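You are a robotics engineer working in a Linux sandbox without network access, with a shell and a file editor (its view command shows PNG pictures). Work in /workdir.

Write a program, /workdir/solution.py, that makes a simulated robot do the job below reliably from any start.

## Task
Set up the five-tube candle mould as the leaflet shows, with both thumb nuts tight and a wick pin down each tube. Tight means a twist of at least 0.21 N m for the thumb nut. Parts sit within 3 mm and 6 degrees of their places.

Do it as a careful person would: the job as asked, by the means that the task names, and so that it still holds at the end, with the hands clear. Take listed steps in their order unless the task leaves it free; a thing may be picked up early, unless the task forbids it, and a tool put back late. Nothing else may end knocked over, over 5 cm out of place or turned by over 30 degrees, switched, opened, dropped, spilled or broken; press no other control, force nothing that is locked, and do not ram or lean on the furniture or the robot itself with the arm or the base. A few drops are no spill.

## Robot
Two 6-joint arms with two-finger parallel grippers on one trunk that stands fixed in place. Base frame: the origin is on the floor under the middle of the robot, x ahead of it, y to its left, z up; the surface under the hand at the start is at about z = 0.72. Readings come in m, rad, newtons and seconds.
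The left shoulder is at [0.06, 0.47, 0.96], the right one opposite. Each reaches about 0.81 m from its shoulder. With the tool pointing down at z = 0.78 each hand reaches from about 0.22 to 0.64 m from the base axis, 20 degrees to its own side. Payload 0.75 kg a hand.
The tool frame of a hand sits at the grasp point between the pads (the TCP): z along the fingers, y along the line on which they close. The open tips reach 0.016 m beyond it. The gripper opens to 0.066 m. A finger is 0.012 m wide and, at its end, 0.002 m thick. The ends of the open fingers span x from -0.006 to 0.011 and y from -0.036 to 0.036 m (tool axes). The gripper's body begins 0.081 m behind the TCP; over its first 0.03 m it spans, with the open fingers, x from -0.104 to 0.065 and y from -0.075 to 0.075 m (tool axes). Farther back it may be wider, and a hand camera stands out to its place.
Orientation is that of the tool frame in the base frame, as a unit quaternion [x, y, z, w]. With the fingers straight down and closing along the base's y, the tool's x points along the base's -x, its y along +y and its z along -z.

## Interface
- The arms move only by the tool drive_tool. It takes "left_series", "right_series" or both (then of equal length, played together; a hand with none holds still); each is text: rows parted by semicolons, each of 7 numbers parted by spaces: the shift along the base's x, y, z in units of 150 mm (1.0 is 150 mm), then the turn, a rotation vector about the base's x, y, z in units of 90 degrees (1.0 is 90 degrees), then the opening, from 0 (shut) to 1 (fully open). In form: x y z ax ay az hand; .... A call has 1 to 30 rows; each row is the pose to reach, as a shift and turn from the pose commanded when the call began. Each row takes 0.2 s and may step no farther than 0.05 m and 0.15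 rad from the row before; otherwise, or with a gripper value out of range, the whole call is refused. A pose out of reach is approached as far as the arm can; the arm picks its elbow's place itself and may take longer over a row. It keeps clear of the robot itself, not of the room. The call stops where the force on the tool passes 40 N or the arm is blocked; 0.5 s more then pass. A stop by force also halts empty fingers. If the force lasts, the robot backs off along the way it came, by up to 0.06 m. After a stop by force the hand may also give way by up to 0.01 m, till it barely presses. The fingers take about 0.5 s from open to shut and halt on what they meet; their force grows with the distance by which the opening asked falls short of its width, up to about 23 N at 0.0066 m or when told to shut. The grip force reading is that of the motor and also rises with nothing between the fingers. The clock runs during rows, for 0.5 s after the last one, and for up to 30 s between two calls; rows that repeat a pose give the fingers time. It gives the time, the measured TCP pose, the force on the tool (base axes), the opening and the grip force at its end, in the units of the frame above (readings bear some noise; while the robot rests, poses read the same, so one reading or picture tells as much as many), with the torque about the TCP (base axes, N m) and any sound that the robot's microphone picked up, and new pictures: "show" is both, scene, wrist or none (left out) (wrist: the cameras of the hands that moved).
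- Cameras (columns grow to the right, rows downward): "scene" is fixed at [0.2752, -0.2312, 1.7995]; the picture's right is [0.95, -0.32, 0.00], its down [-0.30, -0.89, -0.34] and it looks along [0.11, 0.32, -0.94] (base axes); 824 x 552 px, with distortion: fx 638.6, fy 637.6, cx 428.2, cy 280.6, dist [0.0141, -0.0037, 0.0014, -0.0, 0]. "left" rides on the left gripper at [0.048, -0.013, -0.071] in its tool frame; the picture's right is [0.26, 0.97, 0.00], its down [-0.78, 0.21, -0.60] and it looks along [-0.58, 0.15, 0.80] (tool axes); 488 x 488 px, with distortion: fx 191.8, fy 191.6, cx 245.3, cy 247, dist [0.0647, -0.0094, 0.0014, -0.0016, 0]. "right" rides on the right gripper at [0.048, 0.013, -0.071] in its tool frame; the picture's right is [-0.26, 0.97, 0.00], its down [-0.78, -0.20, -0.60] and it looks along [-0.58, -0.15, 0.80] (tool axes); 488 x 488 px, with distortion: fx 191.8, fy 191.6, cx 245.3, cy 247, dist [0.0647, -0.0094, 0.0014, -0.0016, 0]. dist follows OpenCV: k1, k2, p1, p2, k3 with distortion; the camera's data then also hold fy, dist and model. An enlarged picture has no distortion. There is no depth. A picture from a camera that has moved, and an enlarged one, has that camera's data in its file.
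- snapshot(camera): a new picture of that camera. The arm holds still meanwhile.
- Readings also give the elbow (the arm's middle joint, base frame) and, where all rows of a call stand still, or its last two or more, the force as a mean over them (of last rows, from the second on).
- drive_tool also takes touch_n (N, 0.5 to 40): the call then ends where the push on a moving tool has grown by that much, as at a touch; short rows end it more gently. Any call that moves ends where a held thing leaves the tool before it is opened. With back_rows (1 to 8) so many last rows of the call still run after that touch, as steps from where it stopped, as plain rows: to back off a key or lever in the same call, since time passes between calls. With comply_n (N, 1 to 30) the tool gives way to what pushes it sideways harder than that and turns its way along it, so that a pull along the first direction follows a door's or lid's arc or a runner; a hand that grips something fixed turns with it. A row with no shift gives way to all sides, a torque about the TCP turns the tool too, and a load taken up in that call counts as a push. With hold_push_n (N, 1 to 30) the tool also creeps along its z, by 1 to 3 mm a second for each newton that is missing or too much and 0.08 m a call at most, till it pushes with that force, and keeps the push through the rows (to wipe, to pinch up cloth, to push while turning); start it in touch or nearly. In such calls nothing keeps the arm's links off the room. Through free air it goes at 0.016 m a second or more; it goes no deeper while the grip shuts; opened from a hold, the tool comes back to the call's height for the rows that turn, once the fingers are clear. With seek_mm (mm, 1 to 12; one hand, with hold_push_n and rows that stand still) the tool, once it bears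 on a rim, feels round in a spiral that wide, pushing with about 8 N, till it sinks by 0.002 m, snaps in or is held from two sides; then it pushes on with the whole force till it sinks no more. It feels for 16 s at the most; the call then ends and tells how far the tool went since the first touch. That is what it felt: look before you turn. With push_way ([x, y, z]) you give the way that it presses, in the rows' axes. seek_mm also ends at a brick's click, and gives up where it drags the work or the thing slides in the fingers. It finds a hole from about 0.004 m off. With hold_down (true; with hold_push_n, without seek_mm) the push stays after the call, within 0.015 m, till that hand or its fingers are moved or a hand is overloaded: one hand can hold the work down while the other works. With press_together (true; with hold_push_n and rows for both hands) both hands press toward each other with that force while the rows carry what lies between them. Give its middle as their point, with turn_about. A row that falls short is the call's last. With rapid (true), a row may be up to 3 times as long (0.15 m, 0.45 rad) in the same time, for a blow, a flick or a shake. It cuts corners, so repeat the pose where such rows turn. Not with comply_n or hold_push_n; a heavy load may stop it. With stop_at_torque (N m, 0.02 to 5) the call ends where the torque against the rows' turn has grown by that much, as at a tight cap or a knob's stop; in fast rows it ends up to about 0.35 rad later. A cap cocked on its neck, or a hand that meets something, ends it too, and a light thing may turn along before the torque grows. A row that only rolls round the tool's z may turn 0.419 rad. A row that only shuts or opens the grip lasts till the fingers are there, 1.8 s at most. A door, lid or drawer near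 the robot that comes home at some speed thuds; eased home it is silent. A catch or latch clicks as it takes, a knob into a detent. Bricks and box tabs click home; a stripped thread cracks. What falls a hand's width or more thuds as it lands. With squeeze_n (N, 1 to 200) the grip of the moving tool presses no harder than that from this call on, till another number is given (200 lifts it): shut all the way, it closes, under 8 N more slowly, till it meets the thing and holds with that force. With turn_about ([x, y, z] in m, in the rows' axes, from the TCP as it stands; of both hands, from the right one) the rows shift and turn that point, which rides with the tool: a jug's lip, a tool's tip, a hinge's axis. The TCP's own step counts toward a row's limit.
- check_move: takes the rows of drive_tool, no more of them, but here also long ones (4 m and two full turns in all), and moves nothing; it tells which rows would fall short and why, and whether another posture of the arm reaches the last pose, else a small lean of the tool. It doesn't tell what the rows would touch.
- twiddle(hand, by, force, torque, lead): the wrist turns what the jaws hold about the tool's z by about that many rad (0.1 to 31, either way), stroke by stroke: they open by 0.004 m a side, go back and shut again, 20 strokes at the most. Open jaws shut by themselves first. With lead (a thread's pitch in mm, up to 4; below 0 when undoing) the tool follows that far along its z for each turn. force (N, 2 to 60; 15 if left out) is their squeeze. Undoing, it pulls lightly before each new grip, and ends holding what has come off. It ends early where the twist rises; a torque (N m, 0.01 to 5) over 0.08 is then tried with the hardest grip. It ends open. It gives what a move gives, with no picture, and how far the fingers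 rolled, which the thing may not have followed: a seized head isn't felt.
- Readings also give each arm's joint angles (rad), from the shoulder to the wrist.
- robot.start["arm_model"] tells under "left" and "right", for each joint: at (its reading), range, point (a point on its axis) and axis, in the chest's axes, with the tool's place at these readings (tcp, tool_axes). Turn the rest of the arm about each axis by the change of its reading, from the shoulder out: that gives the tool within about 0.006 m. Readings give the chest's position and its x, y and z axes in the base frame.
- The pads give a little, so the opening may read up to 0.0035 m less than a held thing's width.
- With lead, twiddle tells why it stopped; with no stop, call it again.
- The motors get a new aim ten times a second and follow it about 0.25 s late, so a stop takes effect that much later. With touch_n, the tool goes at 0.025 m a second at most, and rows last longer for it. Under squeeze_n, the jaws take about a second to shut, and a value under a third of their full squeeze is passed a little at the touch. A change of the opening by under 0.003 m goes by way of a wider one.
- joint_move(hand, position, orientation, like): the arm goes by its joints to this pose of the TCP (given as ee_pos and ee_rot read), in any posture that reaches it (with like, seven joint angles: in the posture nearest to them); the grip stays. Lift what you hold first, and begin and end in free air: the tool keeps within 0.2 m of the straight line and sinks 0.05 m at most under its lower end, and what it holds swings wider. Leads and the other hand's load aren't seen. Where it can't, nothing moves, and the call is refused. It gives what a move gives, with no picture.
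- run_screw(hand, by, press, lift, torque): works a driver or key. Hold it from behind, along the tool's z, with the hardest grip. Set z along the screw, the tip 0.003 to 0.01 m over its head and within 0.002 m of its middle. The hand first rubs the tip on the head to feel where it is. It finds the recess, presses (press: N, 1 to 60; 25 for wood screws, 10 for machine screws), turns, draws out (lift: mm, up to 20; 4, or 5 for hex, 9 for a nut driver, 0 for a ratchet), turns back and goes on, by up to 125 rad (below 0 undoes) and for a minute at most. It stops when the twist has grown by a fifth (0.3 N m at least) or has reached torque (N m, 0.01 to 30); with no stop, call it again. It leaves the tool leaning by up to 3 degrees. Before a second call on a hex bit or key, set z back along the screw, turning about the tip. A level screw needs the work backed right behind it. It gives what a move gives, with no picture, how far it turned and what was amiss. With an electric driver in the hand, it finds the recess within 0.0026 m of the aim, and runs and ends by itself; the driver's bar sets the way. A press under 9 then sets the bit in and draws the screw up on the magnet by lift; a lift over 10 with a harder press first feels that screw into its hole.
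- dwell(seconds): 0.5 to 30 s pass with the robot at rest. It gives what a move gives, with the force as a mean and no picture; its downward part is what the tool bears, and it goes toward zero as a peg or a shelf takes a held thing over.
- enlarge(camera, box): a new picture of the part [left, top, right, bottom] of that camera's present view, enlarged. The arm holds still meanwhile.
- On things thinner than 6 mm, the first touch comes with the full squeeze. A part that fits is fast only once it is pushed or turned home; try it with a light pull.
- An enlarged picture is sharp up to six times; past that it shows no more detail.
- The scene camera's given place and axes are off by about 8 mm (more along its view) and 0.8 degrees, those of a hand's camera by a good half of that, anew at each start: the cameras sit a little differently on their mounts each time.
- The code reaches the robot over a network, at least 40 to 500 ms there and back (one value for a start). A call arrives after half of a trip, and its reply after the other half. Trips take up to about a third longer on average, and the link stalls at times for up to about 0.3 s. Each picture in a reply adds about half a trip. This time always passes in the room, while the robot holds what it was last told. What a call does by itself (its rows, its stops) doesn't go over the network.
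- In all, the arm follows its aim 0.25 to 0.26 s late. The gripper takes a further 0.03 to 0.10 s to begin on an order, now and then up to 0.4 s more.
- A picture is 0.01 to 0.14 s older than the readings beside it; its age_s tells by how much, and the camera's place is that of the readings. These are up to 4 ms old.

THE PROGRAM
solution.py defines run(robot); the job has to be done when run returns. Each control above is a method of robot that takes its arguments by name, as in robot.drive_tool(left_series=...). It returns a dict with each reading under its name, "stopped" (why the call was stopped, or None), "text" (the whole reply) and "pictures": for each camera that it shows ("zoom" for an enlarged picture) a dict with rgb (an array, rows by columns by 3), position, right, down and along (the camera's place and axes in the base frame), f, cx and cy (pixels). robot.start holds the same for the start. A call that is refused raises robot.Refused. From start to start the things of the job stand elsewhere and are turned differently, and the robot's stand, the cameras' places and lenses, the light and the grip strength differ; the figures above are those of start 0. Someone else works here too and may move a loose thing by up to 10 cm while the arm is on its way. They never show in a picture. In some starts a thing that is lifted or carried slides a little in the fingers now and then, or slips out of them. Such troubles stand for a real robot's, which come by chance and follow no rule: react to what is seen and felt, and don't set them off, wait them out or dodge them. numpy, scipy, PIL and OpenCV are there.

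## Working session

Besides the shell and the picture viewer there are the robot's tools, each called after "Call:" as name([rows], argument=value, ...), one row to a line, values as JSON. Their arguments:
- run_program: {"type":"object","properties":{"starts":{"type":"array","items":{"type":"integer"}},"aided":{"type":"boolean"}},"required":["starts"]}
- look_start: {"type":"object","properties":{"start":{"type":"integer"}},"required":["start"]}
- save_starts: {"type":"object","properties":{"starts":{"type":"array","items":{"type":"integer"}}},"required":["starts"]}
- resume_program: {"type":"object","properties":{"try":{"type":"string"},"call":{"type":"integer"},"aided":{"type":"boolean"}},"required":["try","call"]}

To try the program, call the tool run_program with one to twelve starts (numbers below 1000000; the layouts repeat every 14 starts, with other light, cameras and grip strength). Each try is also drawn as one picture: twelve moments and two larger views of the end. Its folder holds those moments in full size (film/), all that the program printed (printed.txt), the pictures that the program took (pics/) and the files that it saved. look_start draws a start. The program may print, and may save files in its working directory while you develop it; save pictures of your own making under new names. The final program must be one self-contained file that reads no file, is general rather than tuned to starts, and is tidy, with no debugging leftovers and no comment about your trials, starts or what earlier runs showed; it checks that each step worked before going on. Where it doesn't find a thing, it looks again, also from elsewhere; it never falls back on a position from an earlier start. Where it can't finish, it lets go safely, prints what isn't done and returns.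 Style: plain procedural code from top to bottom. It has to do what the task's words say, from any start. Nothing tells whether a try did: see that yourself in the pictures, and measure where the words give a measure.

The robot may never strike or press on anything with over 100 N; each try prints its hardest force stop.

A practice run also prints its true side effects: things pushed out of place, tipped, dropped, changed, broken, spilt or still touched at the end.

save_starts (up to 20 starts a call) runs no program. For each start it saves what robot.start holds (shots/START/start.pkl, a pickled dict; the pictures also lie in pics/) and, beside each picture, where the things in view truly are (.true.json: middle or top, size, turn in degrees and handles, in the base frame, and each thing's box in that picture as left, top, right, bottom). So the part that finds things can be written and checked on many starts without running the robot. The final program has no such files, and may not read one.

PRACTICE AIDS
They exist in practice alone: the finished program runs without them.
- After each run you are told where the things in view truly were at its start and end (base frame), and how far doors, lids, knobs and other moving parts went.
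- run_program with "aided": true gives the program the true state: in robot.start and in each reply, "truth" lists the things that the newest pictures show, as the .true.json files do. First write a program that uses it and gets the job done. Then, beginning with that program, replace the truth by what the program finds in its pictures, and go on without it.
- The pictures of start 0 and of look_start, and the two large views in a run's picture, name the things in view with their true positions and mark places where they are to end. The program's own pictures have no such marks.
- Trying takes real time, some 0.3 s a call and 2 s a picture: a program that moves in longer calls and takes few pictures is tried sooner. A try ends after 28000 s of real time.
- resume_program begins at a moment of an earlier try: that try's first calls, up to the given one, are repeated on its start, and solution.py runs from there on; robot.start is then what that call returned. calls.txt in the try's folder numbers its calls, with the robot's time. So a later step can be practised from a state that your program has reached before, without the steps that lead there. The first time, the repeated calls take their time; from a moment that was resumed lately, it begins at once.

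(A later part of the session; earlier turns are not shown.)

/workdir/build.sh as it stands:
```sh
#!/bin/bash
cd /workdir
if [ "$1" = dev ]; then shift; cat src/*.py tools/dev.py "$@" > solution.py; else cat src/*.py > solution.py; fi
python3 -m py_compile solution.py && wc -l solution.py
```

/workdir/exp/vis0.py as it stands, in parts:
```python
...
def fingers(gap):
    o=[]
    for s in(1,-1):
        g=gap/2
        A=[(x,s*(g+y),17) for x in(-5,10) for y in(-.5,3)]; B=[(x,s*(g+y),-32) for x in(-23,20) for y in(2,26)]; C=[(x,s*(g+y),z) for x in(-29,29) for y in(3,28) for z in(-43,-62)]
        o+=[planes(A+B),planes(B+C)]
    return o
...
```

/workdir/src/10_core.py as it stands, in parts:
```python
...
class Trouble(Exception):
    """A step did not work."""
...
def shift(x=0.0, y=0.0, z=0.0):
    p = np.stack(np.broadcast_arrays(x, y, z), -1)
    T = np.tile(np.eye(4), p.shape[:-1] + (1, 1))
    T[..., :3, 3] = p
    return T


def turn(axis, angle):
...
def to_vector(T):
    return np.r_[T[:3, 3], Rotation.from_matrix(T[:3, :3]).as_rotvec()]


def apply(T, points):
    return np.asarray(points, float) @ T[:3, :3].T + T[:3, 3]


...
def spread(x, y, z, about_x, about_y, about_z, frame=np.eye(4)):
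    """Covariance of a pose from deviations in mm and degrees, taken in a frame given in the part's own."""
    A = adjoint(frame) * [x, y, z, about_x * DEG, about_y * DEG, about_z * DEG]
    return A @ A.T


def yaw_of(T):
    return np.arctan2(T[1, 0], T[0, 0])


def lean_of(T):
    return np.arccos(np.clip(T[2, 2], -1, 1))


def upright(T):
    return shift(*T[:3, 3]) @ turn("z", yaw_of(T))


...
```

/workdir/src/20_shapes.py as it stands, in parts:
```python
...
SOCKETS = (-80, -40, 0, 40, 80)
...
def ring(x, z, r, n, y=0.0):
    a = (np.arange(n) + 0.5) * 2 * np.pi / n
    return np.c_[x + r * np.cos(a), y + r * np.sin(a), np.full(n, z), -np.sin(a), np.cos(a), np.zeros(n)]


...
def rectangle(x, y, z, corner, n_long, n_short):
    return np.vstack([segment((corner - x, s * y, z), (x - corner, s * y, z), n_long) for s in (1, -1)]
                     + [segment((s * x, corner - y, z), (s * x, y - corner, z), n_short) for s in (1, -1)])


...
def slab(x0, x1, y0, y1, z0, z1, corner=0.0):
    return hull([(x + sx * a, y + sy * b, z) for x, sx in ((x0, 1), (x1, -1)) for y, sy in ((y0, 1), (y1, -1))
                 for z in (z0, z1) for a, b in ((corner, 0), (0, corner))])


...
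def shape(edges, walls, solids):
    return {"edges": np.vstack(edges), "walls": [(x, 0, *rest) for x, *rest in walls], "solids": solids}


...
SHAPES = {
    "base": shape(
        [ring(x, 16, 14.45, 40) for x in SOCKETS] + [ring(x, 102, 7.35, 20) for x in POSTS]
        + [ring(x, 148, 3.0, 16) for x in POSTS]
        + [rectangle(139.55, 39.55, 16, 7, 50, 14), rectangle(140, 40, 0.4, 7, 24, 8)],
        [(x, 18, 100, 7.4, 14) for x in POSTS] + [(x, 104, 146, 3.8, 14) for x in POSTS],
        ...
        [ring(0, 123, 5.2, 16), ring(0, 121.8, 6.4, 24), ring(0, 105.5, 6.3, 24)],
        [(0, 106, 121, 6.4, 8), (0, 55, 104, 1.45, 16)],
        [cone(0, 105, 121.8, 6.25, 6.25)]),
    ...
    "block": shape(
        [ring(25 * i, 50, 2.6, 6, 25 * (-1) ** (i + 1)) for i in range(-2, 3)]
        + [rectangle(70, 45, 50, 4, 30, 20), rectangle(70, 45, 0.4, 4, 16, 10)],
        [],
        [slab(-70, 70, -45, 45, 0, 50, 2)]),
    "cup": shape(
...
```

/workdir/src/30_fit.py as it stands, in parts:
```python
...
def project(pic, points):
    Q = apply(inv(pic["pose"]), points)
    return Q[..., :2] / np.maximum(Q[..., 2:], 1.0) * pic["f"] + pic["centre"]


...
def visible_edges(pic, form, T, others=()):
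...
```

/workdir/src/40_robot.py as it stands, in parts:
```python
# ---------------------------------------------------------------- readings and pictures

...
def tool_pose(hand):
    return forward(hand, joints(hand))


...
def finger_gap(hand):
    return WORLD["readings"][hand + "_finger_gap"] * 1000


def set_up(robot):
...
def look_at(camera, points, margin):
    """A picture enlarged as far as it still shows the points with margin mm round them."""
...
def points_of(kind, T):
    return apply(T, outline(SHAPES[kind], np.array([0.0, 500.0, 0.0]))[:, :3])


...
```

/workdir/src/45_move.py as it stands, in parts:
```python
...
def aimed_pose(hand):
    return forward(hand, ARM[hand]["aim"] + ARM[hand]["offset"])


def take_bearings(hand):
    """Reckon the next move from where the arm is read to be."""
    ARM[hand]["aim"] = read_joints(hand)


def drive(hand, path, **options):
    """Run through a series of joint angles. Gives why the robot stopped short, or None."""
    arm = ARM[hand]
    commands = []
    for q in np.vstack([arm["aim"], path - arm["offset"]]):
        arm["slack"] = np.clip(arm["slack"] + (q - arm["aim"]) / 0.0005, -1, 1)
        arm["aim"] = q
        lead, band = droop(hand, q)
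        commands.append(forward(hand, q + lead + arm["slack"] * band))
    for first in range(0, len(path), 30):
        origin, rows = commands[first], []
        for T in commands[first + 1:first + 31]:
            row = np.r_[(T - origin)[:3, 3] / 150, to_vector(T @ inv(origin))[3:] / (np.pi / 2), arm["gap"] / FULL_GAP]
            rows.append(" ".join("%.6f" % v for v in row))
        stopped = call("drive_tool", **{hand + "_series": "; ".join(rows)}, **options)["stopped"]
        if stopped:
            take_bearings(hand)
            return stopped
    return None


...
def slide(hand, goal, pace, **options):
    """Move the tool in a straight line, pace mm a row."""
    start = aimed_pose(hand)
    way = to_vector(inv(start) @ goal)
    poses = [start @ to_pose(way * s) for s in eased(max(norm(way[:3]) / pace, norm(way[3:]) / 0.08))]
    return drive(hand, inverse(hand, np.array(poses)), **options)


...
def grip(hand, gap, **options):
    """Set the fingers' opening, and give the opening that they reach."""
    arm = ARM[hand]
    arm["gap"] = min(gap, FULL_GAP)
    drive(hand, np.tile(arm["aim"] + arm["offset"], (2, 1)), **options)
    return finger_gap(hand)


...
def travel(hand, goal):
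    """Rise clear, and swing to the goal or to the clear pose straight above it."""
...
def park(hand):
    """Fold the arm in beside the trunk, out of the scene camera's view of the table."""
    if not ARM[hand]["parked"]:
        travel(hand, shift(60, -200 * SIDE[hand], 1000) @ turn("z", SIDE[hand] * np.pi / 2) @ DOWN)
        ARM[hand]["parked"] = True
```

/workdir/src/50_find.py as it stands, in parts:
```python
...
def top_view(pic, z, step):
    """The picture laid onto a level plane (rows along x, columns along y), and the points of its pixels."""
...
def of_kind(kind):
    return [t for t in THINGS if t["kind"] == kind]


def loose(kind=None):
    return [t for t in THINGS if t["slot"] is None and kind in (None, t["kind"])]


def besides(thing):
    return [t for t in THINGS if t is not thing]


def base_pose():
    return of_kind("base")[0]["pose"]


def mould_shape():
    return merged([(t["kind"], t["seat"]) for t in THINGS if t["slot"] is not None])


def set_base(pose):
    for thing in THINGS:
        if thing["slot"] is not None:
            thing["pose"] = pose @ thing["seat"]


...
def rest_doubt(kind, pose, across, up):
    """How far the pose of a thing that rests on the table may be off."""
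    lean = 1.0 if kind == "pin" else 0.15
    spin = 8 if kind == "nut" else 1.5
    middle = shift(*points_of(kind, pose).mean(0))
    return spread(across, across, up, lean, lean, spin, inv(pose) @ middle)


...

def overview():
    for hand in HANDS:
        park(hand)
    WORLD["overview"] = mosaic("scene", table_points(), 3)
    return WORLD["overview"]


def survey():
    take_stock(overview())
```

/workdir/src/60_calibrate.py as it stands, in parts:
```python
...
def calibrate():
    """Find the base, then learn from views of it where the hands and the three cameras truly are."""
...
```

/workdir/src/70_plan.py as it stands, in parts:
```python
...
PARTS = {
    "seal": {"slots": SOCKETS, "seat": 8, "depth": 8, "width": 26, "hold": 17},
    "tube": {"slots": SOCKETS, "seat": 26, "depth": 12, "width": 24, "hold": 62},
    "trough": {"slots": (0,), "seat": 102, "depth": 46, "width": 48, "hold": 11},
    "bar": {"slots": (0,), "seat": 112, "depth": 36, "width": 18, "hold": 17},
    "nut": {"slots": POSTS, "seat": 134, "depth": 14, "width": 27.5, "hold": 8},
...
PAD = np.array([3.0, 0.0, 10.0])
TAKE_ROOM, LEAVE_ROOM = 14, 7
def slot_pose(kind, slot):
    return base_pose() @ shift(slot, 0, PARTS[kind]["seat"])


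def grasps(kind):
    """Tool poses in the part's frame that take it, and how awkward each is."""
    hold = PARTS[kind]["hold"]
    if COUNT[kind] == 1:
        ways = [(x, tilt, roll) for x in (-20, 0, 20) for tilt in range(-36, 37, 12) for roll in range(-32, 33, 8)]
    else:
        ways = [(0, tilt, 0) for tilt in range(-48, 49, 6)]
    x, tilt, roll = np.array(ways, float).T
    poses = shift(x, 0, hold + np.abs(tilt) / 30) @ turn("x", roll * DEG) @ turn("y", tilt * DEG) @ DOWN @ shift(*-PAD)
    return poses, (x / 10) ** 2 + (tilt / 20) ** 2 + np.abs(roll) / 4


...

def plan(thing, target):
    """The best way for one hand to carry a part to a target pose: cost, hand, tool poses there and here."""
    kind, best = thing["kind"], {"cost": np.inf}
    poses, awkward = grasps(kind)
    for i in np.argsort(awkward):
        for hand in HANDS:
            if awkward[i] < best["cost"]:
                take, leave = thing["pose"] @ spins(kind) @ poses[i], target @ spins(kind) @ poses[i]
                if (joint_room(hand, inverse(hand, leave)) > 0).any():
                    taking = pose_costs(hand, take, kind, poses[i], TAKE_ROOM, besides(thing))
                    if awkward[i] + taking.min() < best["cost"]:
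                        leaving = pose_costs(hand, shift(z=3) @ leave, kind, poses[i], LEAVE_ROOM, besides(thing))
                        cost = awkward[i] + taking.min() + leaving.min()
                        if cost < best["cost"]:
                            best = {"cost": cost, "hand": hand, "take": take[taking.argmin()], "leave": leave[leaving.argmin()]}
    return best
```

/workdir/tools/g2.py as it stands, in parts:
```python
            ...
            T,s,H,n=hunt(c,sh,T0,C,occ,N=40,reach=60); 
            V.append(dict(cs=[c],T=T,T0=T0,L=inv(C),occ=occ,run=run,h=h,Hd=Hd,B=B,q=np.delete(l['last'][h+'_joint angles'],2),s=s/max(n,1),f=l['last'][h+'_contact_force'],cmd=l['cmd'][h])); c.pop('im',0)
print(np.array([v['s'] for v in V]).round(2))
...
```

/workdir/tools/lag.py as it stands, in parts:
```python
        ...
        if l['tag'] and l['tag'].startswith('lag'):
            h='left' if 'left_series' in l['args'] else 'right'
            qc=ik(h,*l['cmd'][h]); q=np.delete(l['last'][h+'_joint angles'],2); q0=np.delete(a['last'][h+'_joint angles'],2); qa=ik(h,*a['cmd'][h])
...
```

```bash
cd /workdir && python3 - <<'E'
s=open('src/20_shapes.py').read()
s=s.replace('ring(25 * i, 50, 2.6','ring(25 * i, 46, 2.6').replace('rectangle(70, 45, 50, 4','rectangle(70, 45, 46, 4').replace('slab(-70, 70, -45, 45, 0, 50, 2)','slab(-70, 70, -45, 45, 0, 46, 2)')
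s=s.replace("(0, 55, 104, 1.45, 16)","(0, 4, 104, 1.45, 30)")
open('src/20_shapes.py','w').write(s)
s=open('src/70_plan.py').read()
s=s.replace('''        ways = [(x, tilt, roll) for x in (-20, 0, 20) for tilt in range(-36, 37, 12) for roll in range(-32, 33, 8)]''','''        rolls = range(-32, 33, 8) if kind == "bar" else range(-12, 13, 4)
        ways = [(x, tilt, roll) for x in (-20, 0, 20) for tilt in range(-42, 43, 7) for roll in rolls]''')
s=s.replace('''    poses = shift(x, 0, hold + np.abs(tilt) / 30) @''','''    height = hold + np.abs(tilt) / 30 + np.abs(roll) / 4 * (kind == "trough")
    poses = shift(x, 0, height) @''')
s+='''def nearest_hand(pose):
    return min(HANDS, key=lambda hand: norm(pose[:2, 3] - ARM[hand]["shoulder"][:2]))


def free_spots(thing, hands, n):
    """Poses on bare table, well clear of other things, that the given hands reach most easily."""
    kind, step = thing["kind"], 5.0
    view, points = top_view(WORLD["overview"], WORLD["table"], step)
    inside = (points[..., 0] > 205) & (points[..., 0] < 630) & (np.abs(points[..., 1] - 40) < 460)
    tint = np.diff(np.log(view + 4.0), axis=2)
    bare = inside & (norm(tint - np.median(tint[inside], 0), axis=2) < 0.2) & (view.max(2) > 15)
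    low, tall = bare.astype("u1"), np.ones(bare.shape, "u1")
    for other in besides(thing):
        corners = points_of(other["kind"], other["pose"])
        cells = cv2.convexHull(((corners - points[0, 0])[:, 1::-1] / step).round().astype("i4"))
        cv2.fillConvexPoly(tall if corners[:, 2].max() > WORLD["table"] + 60 else low, cells, 0)
    low, tall = (cv2.distanceTransform(mask, cv2.DIST_L2, 5) * step for mask in (low, tall))
    far = sum(np.maximum(np.abs(norm(points[..., :2] - ARM[hand]["shoulder"][:2], axis=2) - 410) - 110, 0) for hand in hands)
    spots = []
    for yaw in np.arange(0, 180, 15 if COUNT[kind] == 1 else 180) * DEG:
        footprint = np.zeros((61, 61), "u1")
        cells = (points_of(kind, turn("z", yaw))[:, 1::-1] / step + 30).round().astype("i4")
        cv2.fillConvexPoly(footprint, cv2.convexHull(cells), 1)
        to_low, to_tall = cv2.erode(low, footprint), cv2.erode(tall, footprint)
        merit = np.minimum(to_low, 45) + np.minimum(to_tall, 60) + np.minimum(tall, 115) - far / 2
        merit = np.where(np.minimum(to_low, to_tall) >= 20, merit - norm(points - thing["pose"][:3, 3], axis=2) / 50, -1e3)
        for cell in map(tuple, np.argwhere((merit == maximum_filter(merit, 9)) & (merit > -1e3))):
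            spots.append((merit[cell], shift(*points[cell]) @ turn("z", yaw)))
    return [pose for _, pose in sorted(spots, key=lambda spot: -spot[0])[:n]]


def plan_halt(thing, target, later=()):
    """The best way to set a part down on the table so that it can be taken from there to the target."""
    best = {"cost": np.inf}
    for spot in free_spots(thing, {nearest_hand(thing["pose"]), nearest_hand(target)}, 8):
        onward = plan(thing, target, spot, later)["cost"]
        if onward < best["cost"]:
            first = plan(thing, spot)
            if first["cost"] + onward < best["cost"]:
                best = dict(first, cost=first["cost"] + onward, spot=spot)
    return best


'''
s=s.replace('''def plan(thing, target):
    """The best way for one hand to carry a part to a target pose: cost, hand, tool poses there and here."""
    kind, best = thing["kind"], {"cost": np.inf}''','''def plan(thing, target, source=None, later=()):
    """The best way for one hand to carry a part to a target pose, also with things that come later in place."""
    kind, best, things = thing["kind"], {"cost": np.inf}, besides(thing) + list(later)
    source = thing["pose"] if source is None else source''')
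s=s.replace('take, leave = thing["pose"] @ spins','take, leave = source @ spins').replace('TAKE_ROOM, besides(thing))','TAKE_ROOM, things)').replace('LEAVE_ROOM, besides(thing))','LEAVE_ROOM, things)')
open('src/70_plan.py','w').write(s)
E
cat > src/80_handle.py <<'E'
# ---------------------------------------------------------------- taking and setting parts

def sight(hand, thing, doubt):
    """Fit a thing to a fresh picture of the hand's camera."""
    pic = look_at(hand, points_of(thing["kind"], thing["pose"]), 15)
    return fit([pic], SHAPES[thing["kind"]], thing["pose"], doubt, besides(thing))


def sight_mould(hand, near):
    """Measure where the mould stands, as this hand sees it."""
    form, pose = mould_shape(), base_pose()
    points = apply(pose, form["edges"][:, :3])
    pic = look_at(hand, points[norm(points[:, :2] - near[:2, 3], axis=1) < 130], 10)
    found = fit([pic], form, pose, spread(2, 2, 0.7, 0.15, 0.15, 0.6), loose())
    if found["score"] < 0.35:
        raise Trouble("the mould is not where it was")
    set_base(upright(found["pose"] @ inv(pose) @ near) @ inv(upright(near)) @ pose)


def sight_held(hand):
    """Measure how the part lies in the fingers."""
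    thing = ARM[hand]["held"]
    check_grip(hand)
    pic = look_at(hand, points_of(thing["kind"], tool_pose(hand) @ thing["in_hand"]), 12)
    doubt = spread(1.5, 0.4, 1.5, 1, 3, 1, inv(thing["in_hand"]) @ shift(*PAD))
    for widen, draws in ((1, 24), (16, 120)):
        found = fit([pic], SHAPES[thing["kind"]], pic["tool"] @ thing["in_hand"], doubt * widen, draws=draws)
        if found["score"] > 0.45:
            thing.update(pose=found["pose"], in_hand=inv(pic["tool"]) @ found["pose"])
            return
    raise Trouble("the %s can't be made out in the fingers" % thing["kind"])


def check_grip(hand):
    thing = ARM[hand]["held"]
    if finger_gap(hand) < PARTS[thing["kind"]]["width"] - 6:
        ARM[hand]["held"] = None
        THINGS[:] = besides(thing)
        raise Trouble("the %s is not in the fingers" % thing["kind"])


def take(hand, thing, tool):
    """Pick a part up, looking for it again on the way down."""
    kind, arm = thing["kind"], ARM[hand]
    grasp, hold = inv(thing["pose"]) @ tool, apply(inv(thing["pose"]) @ tool, PAD)
    arm["gap"] = PARTS[kind]["width"] + TAKE_ROOM
    travel(hand, tool)
    for above, across in ((50, 4), (22, 1.5)):
        go(hand, shift(z=above + (kind == "tube") * 10) @ tool, within=1.5 if above < 50 else None, point=PAD)
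        found = sight(hand, thing, rest_doubt(kind, thing["pose"], across, 1))
        if found["score"] < 0.45:
            raise Trouble("the %s is not where it was" % kind)
        moved = apply(found["pose"], hold) - apply(tool, PAD)
        thing["pose"] = found["pose"]
        tool = found["pose"] @ grasp if COUNT[kind] == 1 else shift(*moved) @ tool
    go(hand, shift(z=5) @ tool, 10)
    go(hand, tool, 5, 0.6, PAD)
    in_hand = inv(tool_pose(hand)) @ thing["pose"]
    grip(hand, 0)
    thing.update(slot=None, in_hand=shift(y=-apply(in_hand, hold)[1]) @ in_hand)
    arm["held"] = thing
    check_grip(hand)
    for above in (15, 35, 55) if kind == "pin" else (25,):
        go(hand, shift(z=above) @ tool, 8)
    check_grip(hand)


def tool_for(hand, target, planned):
    """The tool pose nearest to the planned one that holds the part upright at the target."""
    thing = ARM[hand]["held"]
    yaw = yaw_of(inv(target) @ planned @ thing["in_hand"])
    if COUNT[thing["kind"]] == 1:
        yaw = np.pi * round(yaw / np.pi)
    return target @ turn("z", yaw) @ inv(thing["in_hand"])


def lower(hand, goal, heights):
    """Go down onto the goal by way of these heights over it. Gives the height at which the hand stopped."""
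    for height in heights:
        take_bearings(hand)
        stopped = slide(hand, shift(z=height) @ goal, 4)
        reached = tool_pose(hand)[2, 3] - goal[2, 3]
        if stopped or reached > height + 2:
            break
    return reached


def let_go(hand):
    thing, arm = ARM[hand]["held"], ARM[hand]
    tool = tool_pose(hand)
    thing["pose"] = tool @ thing["in_hand"]
    grip(hand, PARTS[thing["kind"]]["width"] + LEAVE_ROOM)
    arm["held"] = None
    slide(hand, shift(z=35) @ tool, 8)


def set_down(hand, spot, planned):
    """Stand the held part on the table."""
    travel(hand, planned)
    sight_held(hand)
    goal = tool_for(hand, spot, planned)
    go(hand, shift(z=15) @ goal)
    lower(hand, goal, (6, 2, -1, -4))
    let_go(hand)


def bring_over(hand, slot, planned):
    """Hold the part true just over its seat, and give the tool pose that seats it."""
    thing = ARM[hand]["held"]
    kind, depth = thing["kind"], PARTS[thing["kind"]]["depth"]
    go(hand, shift(z=depth + 22) @ tool_for(hand, slot_pose(kind, slot), planned), 20)
    sight_held(hand)
    sight_mould(hand, shift(z=depth) @ slot_pose(kind, slot))
    goal = tool_for(hand, slot_pose(kind, slot), planned)
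    for above, within in ((12, None), (6, None), (2.5, 0.35)):
        go(hand, shift(z=depth + above) @ goal, 4, within, thing["in_hand"][:3, 3])
    return goal


def set_in(hand, slot, planned):
    """Put the held part into its seat in the mould, and see that it sits there."""
    thing = ARM[hand]["held"]
    kind, depth = thing["kind"], PARTS[thing["kind"]]["depth"]
    travel(hand, planned)
    sight_held(hand)
    for _ in range(3):
        goal = bring_over(hand, slot, planned)
        heights = np.r_[depth - 1, np.linspace(depth - 4, 1, 2 + depth // 12), -2, -5]
        if lower(hand, goal, heights) < 2.5 or kind == "nut":
            break
    if kind == "nut":
        screw_down(hand, goal)
    let_go(hand)
    thing["pose"] = goal @ thing["in_hand"]
    found = sight(hand, thing, spread(1, 1, 2, 1, 1, 1))
    thing.update(slot=slot, pose=found["pose"], seat=inv(base_pose()) @ found["pose"])


def screw_down(hand, goal):
    for _ in range(4):
        r = call("twiddle", hand=hand, by=31, lead=1.25, torque=0.3)
        print(r["text"][:600])
        take_bearings(hand)
        print("z over goal", tool_pose(hand)[2, 3] - goal[2, 3])
        if r["stopped"]:
            break


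E
cat > src/90_run.py <<'E'
# ---------------------------------------------------------------- the job

def use(hand):
    park(HANDS[hand == "left"])


def open_slots(kind):
    taken = [t["slot"] for t in of_kind(kind)]
    return sorted((s for s in PARTS[kind]["slots"] if s not in taken), key=lambda s: slot_pose(kind, s)[1, 3])


def shift_on_table(thing, way):
    use(way["hand"])
    take(way["hand"], thing, way["take"])
    set_down(way["hand"], way["spot"], way["leave"])


def fit_one(kind):
    """Bring one more part of this kind into the mould, or at least nearer to it."""
    pairs = list(zip(sorted(loose(kind), key=lambda t: t["pose"][1, 3]), open_slots(kind)))
    if not pairs:
        raise Trouble("no %s is in sight" % kind)
    way, thing, slot = min(((plan(t, slot_pose(kind, s)), t, s) for t, s in pairs), key=lambda p: p[0]["cost"])
    if way["cost"] > 10:
        halt = plan_halt(thing, slot_pose(kind, slot))
        if halt["cost"] + 3 < way["cost"]:
            return shift_on_table(thing, halt)
    if way["cost"] == np.inf:
        raise Trouble("no hand can bring the %s to its place" % kind)
    use(way["hand"])
    take(way["hand"], thing, way["take"])
    set_in(way["hand"], slot, way["leave"])


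def lay_ready():
    """Move the trough and the bar clear while the hands can still get at them past the tubes."""
    later = [{"kind": "tube", "pose": slot_pose("tube", slot)} for slot in SOCKETS]
    for thing in loose("trough") + loose("bar"):
        target = slot_pose(thing["kind"], 0)
        cost = plan(thing, target, later=later)["cost"]
        if cost > 10:
            halt = plan_halt(thing, target, later)
            if halt["cost"] < cost:
                shift_on_table(thing, halt)
        later.append({"kind": thing["kind"], "pose": target})


def run(robot):
    set_up(robot)
    calibrate()
    survey()
    troubles = 0
    for kind in PARTS:
        if kind == "tube":
            lay_ready()
        while open_slots(kind):
            try:
                fit_one(kind)
            except Trouble as trouble:
                print("Trouble:", trouble)
                troubles += 1
                if troubles > 2 or any(ARM[hand]["held"] for hand in HANDS):
                    return
                survey()
    for hand in HANDS:
        park(hand)
E
cat > tools/dev.py <<'E'


# ================================================================ DEV ONLY
import time, pickle, traceback, os
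np.set_printoptions(precision=2, suppress=True, linewidth=220)
cv2.setNumThreads(1)
DEV = dict(n=0, calls=0, log=None, last=None, depth=0)
_print = print
def log(*a):
    DEV['log'].write('%4d %6.1f ' % (DEV['calls'], WORLD.get('readings', {}).get('t', 0)) + '  ' * DEV['depth'] + ' '.join(str(x) for x in a) + '\n'); DEV['log'].flush()
def print(*a):
    log('PRINT', *a); _print(*(str(x)[:100] for x in a))
def v6(T): return to_vector(T) * [1, 1, 1, 57.3, 57.3, 57.3]
def brief(x):
    if isinstance(x, dict) and 'kind' in x: return '%s@%s' % (x['kind'], x['pose'][:3, 3].round(0))
    if isinstance(x, np.ndarray) and x.shape == (4, 4): return '%s/%.0f' % (x[:3, 3].round(1), min(lean_of(x), np.pi - lean_of(x)) / DEG)
    if isinstance(x, dict): return '{%s}' % ' '.join('%s=%s' % (k, brief(v)) for k, v in x.items() if k in ('cost', 'hand', 'spot', 'score'))
    if isinstance(x, float): return '%.2f' % x
    if isinstance(x, (list, tuple, np.ndarray)) and len(x) > 6: return '[%d]' % len(x)
    if isinstance(x, (list, tuple)): return '(%s)' % ' '.join(map(brief, x))
    return str(x)
def traced(name):
    f = globals().get(name)
    if f is None: return
    def g(*a, **k):
        log('>' + name, *map(brief, a)); DEV['depth'] += 1
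        try: r = f(*a, **k)
        finally: DEV['depth'] -= 1
        if r is not None: log('<' + name, brief(r))
        return r
    globals()[name] = g
_call = call
def call(control, **k):
    r = _call(control, **k); DEV['calls'] += 1
    if control in ('drive_tool', 'twiddle', 'dwell'):
        h = k.get('hand') or ('left' if 'left_series' in k else 'right' if 'right_series' in k else DEV.get('h', 'left')); DEV['h'] = h
        A, T = aimed_pose(h), tool_pose(h)
        snd = [l for l in r['text'].replace('. ', '\n').split('\n') if any(w in l.lower() for w in ('sound', 'click', 'thud', 'crack', 'heard'))]
        log('  .', control[:2], h[0], T[:3, 3].round(1), 'e', (T - A)[:3, 3].round(1), v6(T @ inv(A))[3:].round(1), 'F', np.array(r[h + '_contact_force']).round(0), 'Mz', r[h + '_moment'][2], 'g %.1f' % finger_gap(h), r['stopped'] or '', *snd)
    return r
_fit = fit
def fit(pics, form, prior, cov, others=(), draws=24):
    r = _fit(pics, form, prior, cov, others, draws); pic = pics[0]
    if pic['rgb'].shape[1] < 900:
        DEV['n'] += 1; z = 1.5
        im = cv2.resize(pic['rgb'][..., ::-1], None, fx=z, fy=z, interpolation=cv2.INTER_CUBIC)
        for u in project(pic, apply(r['pose'], visible_edges(pic, form, r['pose'], others)[:, :3])):
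            cv2.circle(im, tuple(int(v) for v in np.round(((u + .5) * z - .5) * 16)), 12, (0, 255, 255), -1, cv2.LINE_AA, 4)
        cv2.putText(im, '%d %.2f' % (DEV['n'], r['score']), (4, 26), 0, .9, (255, 0, 255), 2)
        cv2.imwrite('f%03d.jpg' % DEV['n'], im, [1, 85])
        pickle.dump(dict(pic={k: v for k, v in pic.items() if k != 'smooth'}, form=form, prior=prior, cov=cov, others=list(others), draws=draws, result=r), DEV['fits'])
        log('  fit f%03d score %.2f n %d d' % (DEV['n'], r['score'], r['count']), v6(inv(prior) @ r['pose']).round(1))
    return r
for _n in 'calibrate survey take set_in set_down bring_over lower let_go sight_held sight_mould plan_halt screw_down lay_ready park check_seat recover stroke'.split(): traced(_n)
_fit_one = fit_one
def fit_one(*a):
    pickle.dump(dict(ARM=ARM, THINGS=THINGS, WORLD={k: v for k, v in WORLD.items() if k not in ('robot', 'readings', 'overview')}), open('state%04d.pkl' % DEV['calls'], 'wb'))
    log('STEP', *a)
    return _fit_one(*a)
_run = run
def run(robot):
    DEV.update(log=open('log.txt', 'w'), fits=open('fits.pkl', 'wb'), n=0, calls=0, depth=0); t0 = time.time()
    try: globals().get('main', _run)(robot)
    except Exception: log(traceback.format_exc()); _print(traceback.format_exc()[-400:])
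    for h in HANDS: log('CAL', h, ARM[h]['offset'] / DEG, v6(ARM[h]['remount']))
    for t in THINGS: log('THING', t['kind'], t['slot'], v6(t['pose']).round(1), v6(t['seat']).round(1) if t['slot'] is not None else '')
    _print('real %.0f cpu %.0f sim %.0f' % (time.time() - t0, time.process_time(), WORLD['readings']['t'])); DEV['fits'].close()
E
cat > /tmp/x.py <<'E'
def main(robot):
    set_up(robot); calibrate(); survey()
    fit_one('seal'); fit_one('seal')
E
./build.sh dev /tmp/x.py
```

```text
1365 solution.py
```

Call:
run_program(starts=[1,2,9,24])

```text
start 1: the program ran to its end; ended at 229 s after 134 calls; force stops 0; side effects: none; picture: runs/006_start1/film.png
truly, at the start (base frame, m): mould base middle [0.341, 0.014, 0.794], turned -98.0 degrees; tip seal middle [0.43, 0.258, 0.735], turned -178.0 degrees; mould tube middle [0.392, 0.485, 0.76], turned -25.0 degrees; wick pin middle [0.442, -0.114, 0.785], turned -79.0 degrees; tip seal middle [0.464, 0.339, 0.735], turned 92.0 degrees; mould tube middle [0.467, 0.075, 0.76], turned -100.0 degrees; wick pin middle [0.452, -0.163, 0.785], turned -79.0 degrees; tip seal middle [0.666, 0.383, 0.735], turned -15.0 degrees; mould tube middle [0.285, 0.289, 0.76], turned 0.0 degrees; wick pin middle [0.461, -0.213, 0.785], turned -79.0 degrees; tip seal middle [0.246, 0.15, 0.735], turned 163.0 degrees; mould tube middle [0.498, 0.475, 0.76], turned 56.0 degrees; wick pin middle [0.496, -0.13, 0.785], turned -79.0 degrees; tip seal middle [0.459, 0.198, 0.735], turned -1.0 degrees; mould tube middle [0.366, 0.375, 0.76], turned 149.0 degrees; wick pin middle [0.505, -0.179, 0.785], turned -79.0 degrees
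truly, at the end (base frame, m): mould base middle [0.341, 0.014, 0.794], turned -98.0 degrees; tip seal middle [0.341, 0.014, 0.745], turned 154.0 degrees; mould tube middle [0.392, 0.485, 0.76], turned -25.0 degrees; wick pin middle [0.442, -0.114, 0.785], turned -79.0 degrees; tip seal middle [0.347, 0.053, 0.745], turned 54.0 degrees; mould tube middle [0.467, 0.075, 0.76], turned -100.0 degrees; wick pin middle [0.452, -0.163, 0.785], turned -79.0 degrees; tip seal middle [0.666, 0.383, 0.735], turned -15.0 degrees; mould tube middle [0.285, 0.289, 0.76], turned 0.0 degrees; wick pin middle [0.461, -0.213, 0.785], turned -79.0 degrees; tip seal middle [0.246, 0.15, 0.735], turned 163.0 degrees; mould tube middle [0.498, 0.475, 0.76], turned 56.0 degrees; wick pin middle [0.496, -0.13, 0.785], turned -79.0 degrees; tip seal middle [0.459, 0.198, 0.735], turned -1.0 degrees; mould tube middle [0.366, 0.375, 0.76], turned 149.0 degrees; wick pin middle [0.505, -0.179, 0.785], turned -79.0 degrees
real 202 cpu 32 sim 229

start 2: the program ran to its end; ended at 196 s after 120 calls; force stops 0; side effects: none; picture: runs/006_start2/film.png
truly, at the start (base frame, m): mould base middle [0.278, 0.247, 0.794], turned -65.0 degrees; tip seal middle [0.295, 0.446, 0.735], turned 103.0 degrees; mould tube middle [0.239, 0.441, 0.76], turned 149.0 degrees; wick pin middle [0.548, -0.108, 0.785], turned -103.0 degrees; tip seal middle [0.457, 0.431, 0.735], turned -123.0 degrees; mould tube middle [0.421, 0.177, 0.76], turned 15.0 degrees; wick pin middle [0.537, -0.157, 0.785], turned -103.0 degrees; tip seal middle [0.367, 0.006, 0.735], turned -11.0 degrees; mould tube middle [0.721, 0.376, 0.76], turned 177.0 degrees; wick pin middle [0.526, -0.206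, 0.785], turned -103.0 degrees; tip seal middle [0.626, 0.15, 0.735], turned -8.0 degrees; mould tube middle [0.425, 0.367, 0.76], turned 27.0 degrees; wick pin middle [0.591, -0.144, 0.785], turned -103.0 degrees; tip seal middle [0.488, 0.525, 0.735], turned -126.0 degrees; mould tube middle [0.41, 0.308, 0.76], turned 13.0 degrees; wick pin middle [0.58, -0.192, 0.785], turned -103.0 degrees
truly, at the end (base frame, m): mould base middle [0.278, 0.247, 0.794], turned -65.0 degrees; tip seal middle [0.262, 0.283, 0.745], turned 67.0 degrees; mould tube middle [0.239, 0.441, 0.76], turned 149.0 degrees; wick pin middle [0.548, -0.108, 0.785], turned -103.0 degrees; tip seal middle [0.279, 0.246, 0.745], turned -157.0 degrees; mould tube middle [0.421, 0.177, 0.76], turned 15.0 degrees; wick pin middle [0.537, -0.157, 0.785], turned -103.0 degrees; tip seal middle [0.367, 0.006, 0.735], turned -11.0 degrees; mould tube middle [0.721, 0.376, 0.76], turned 177.0 degrees; wick pin middle [0.526, -0.206, 0.785], turned -103.0 degrees; tip seal middle [0.626, 0.15, 0.735], turned -8.0 degrees; mould tube middle [0.425, 0.367, 0.76], turned 27.0 degrees; wick pin middle [0.591, -0.144, 0.785], turned -103.0 degrees; tip seal middle [0.488, 0.525, 0.735], turned -126.0 degrees; mould tube middle [0.41, 0.308, 0.76], turned 13.0 degrees; wick pin middle [0.58, -0.192, 0.785], turned -103.0 degrees
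real 172 cpu 30 sim 196

start 9: the program ran to its end; ended at 277 s after 182 calls; force stops 0; side effects: none; picture: runs/006_start9/film.png
truly, at the start (base frame, m): mould base middle [0.356, -0.069, 0.794], turned -89.0 degrees; tip seal middle [0.665, 0.209, 0.735], turned 40.0 degrees; mould tube middle [0.407, 0.305, 0.76], turned -23.0 degrees; wick pin middle [0.415, -0.309, 0.785], turned -96.0 degrees; tip seal middle [0.465, 0.282, 0.735], turned 176.0 degrees; mould tube middle [0.464, 0.079, 0.76], turned 88.0 degrees; wick pin middle [0.41, -0.359, 0.785], turned -96.0 degrees; tip seal middle [0.338, 0.143, 0.735], turned 177.0 degrees; mould tube middle [0.455, -0.038, 0.76], turned 133.0 degrees; wick pin middle [0.404, -0.409, 0.785], turned -96.0 degrees; tip seal middle [0.399, 0.164, 0.735], turned 95.0 degrees; mould tube middle [0.565, 0.302, 0.76], turned -135.0 degrees; wick pin middle [0.462, -0.339, 0.785], turned -96.0 degrees; tip seal middle [0.47, 0.164, 0.735], turned -133.0 degrees; mould tube middle [0.529, 0.251, 0.76], turned 62.0 degrees; wick pin middle [0.457, -0.389, 0.785], turned -96.0 degrees
truly, at the end (base frame, m): mould base middle [0.356, -0.069, 0.794], turned -89.0 degrees; tip seal middle [0.665, 0.209, 0.735], turned 40.0 degrees; mould tube middle [0.407, 0.305, 0.76], turned -23.0 degrees; wick pin middle [0.415, -0.309, 0.785], turned -96.0 degrees; tip seal middle [0.354, 0.011, 0.745], turned -45.0 degrees; mould tube middle [0.464, 0.079, 0.76], turned 88.0 degrees; wick pin middle [0.41, -0.359, 0.785], turned -96.0 degrees; tip seal middle [0.338, 0.143, 0.735], turned 177.0 degrees; mould tube middle [0.455, -0.038, 0.76], turned 133.0 degrees; wick pin middle [0.404, -0.409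, 0.785], turned -96.0 degrees; tip seal middle [0.399, 0.164, 0.735], turned 95.0 degrees; mould tube middle [0.565, 0.302, 0.76], turned -135.0 degrees; wick pin middle [0.462, -0.339, 0.785], turned -96.0 degrees; tip seal middle [0.356, -0.069, 0.745], turned -172.0 degrees; mould tube middle [0.529, 0.251, 0.76], turned 62.0 degrees; wick pin middle [0.457, -0.389, 0.785], turned -96.0 degrees
real 241 cpu 32 sim 276

start 24: the program ran to its end; ended at 243 s after 139 calls; force stops 0; side effects: tm seal2 is still touched; picture: runs/006_start24/film.png
truly, at the start (base frame, m): mould base middle [0.387, 0.06, 0.794], turned -104.0 degrees; tip seal middle [0.248, 0.239, 0.735], turned -176.0 degrees; mould tube middle [0.475, 0.472, 0.76], turned -102.0 degrees; wick pin middle [0.517, -0.122, 0.785], turned -96.0 degrees; tip seal middle [0.395, 0.283, 0.735], turned -102.0 degrees; mould tube middle [0.603, 0.484, 0.76], turned 137.0 degrees; wick pin middle [0.512, -0.172, 0.785], turned -96.0 degrees; tip seal middle [0.455, 0.247, 0.735], turned 67.0 degrees; mould tube middle [0.74, 0.332, 0.76], turned -45.0 degrees; wick pin middle [0.507, -0.222, 0.785], turned -96.0 degrees; tip seal middle [0.401, 0.409, 0.735], turned -165.0 degrees; mould tube middle [0.542, 0.349, 0.764], turned 67.0 degrees; wick pin middle [0.564, -0.152, 0.785], turned -96.0 degrees; tip seal middle [0.739, 0.265, 0.735], turned -89.0 degrees; mould tube middle [0.331, 0.351, 0.76], turned 41.0 degrees; wick pin middle [0.559, -0.202, 0.785], turned -96.0 degrees
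truly, at the end (base frame, m): mould base middle [0.387, 0.06, 0.794], turned -104.0 degrees; tip seal middle [0.248, 0.239, 0.735], turned -176.0 degrees; mould tube middle [0.475, 0.472, 0.76], turned -102.0 degrees; wick pin middle [0.517, -0.122, 0.785], turned -96.0 degrees; tip seal middle [0.395, 0.1, 0.748], turned -126.0 degrees; mould tube middle [0.603, 0.484, 0.76], turned 137.0 degrees; wick pin middle [0.512, -0.172, 0.785], turned -96.0 degrees; tip seal middle [0.375, 0.019, 0.771], turned 3.0 degrees; mould tube middle [0.74, 0.332, 0.76], turned -45.0 degrees; wick pin middle [0.507, -0.222, 0.785], turned -96.0 degrees; tip seal middle [0.401, 0.409, 0.735], turned -165.0 degrees; mould tube middle [0.542, 0.349, 0.764], turned 67.0 degrees; wick pin middle [0.564, -0.152, 0.785], turned -96.0 degrees; tip seal middle [0.739, 0.265, 0.735], turned -89.0 degrees; mould tube middle [0.331, 0.351, 0.76], turned 41.0 degrees; wick pin middle [0.559, -0.202, 0.785], turned -96.0 degrees
r = f(*a, **k)
             ~^^^^^^^^^
  File "solution.py", line 1193, in bring_over
    sight_held(hand)
    ~~~~~~~~~~^^^^^^
  File "solution.py", line 1322, in g
    try: r = f(*a, **k)
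             ~^^^^^^^^^
  File "solution.py", line 1112, in sight_held
    raise Trouble("the %s can't be made out in the fingers" % thing["kind"])
<run_path>.Trouble: the seal can't be made out in the fingers

real 214 cpu 32 sim 243
```

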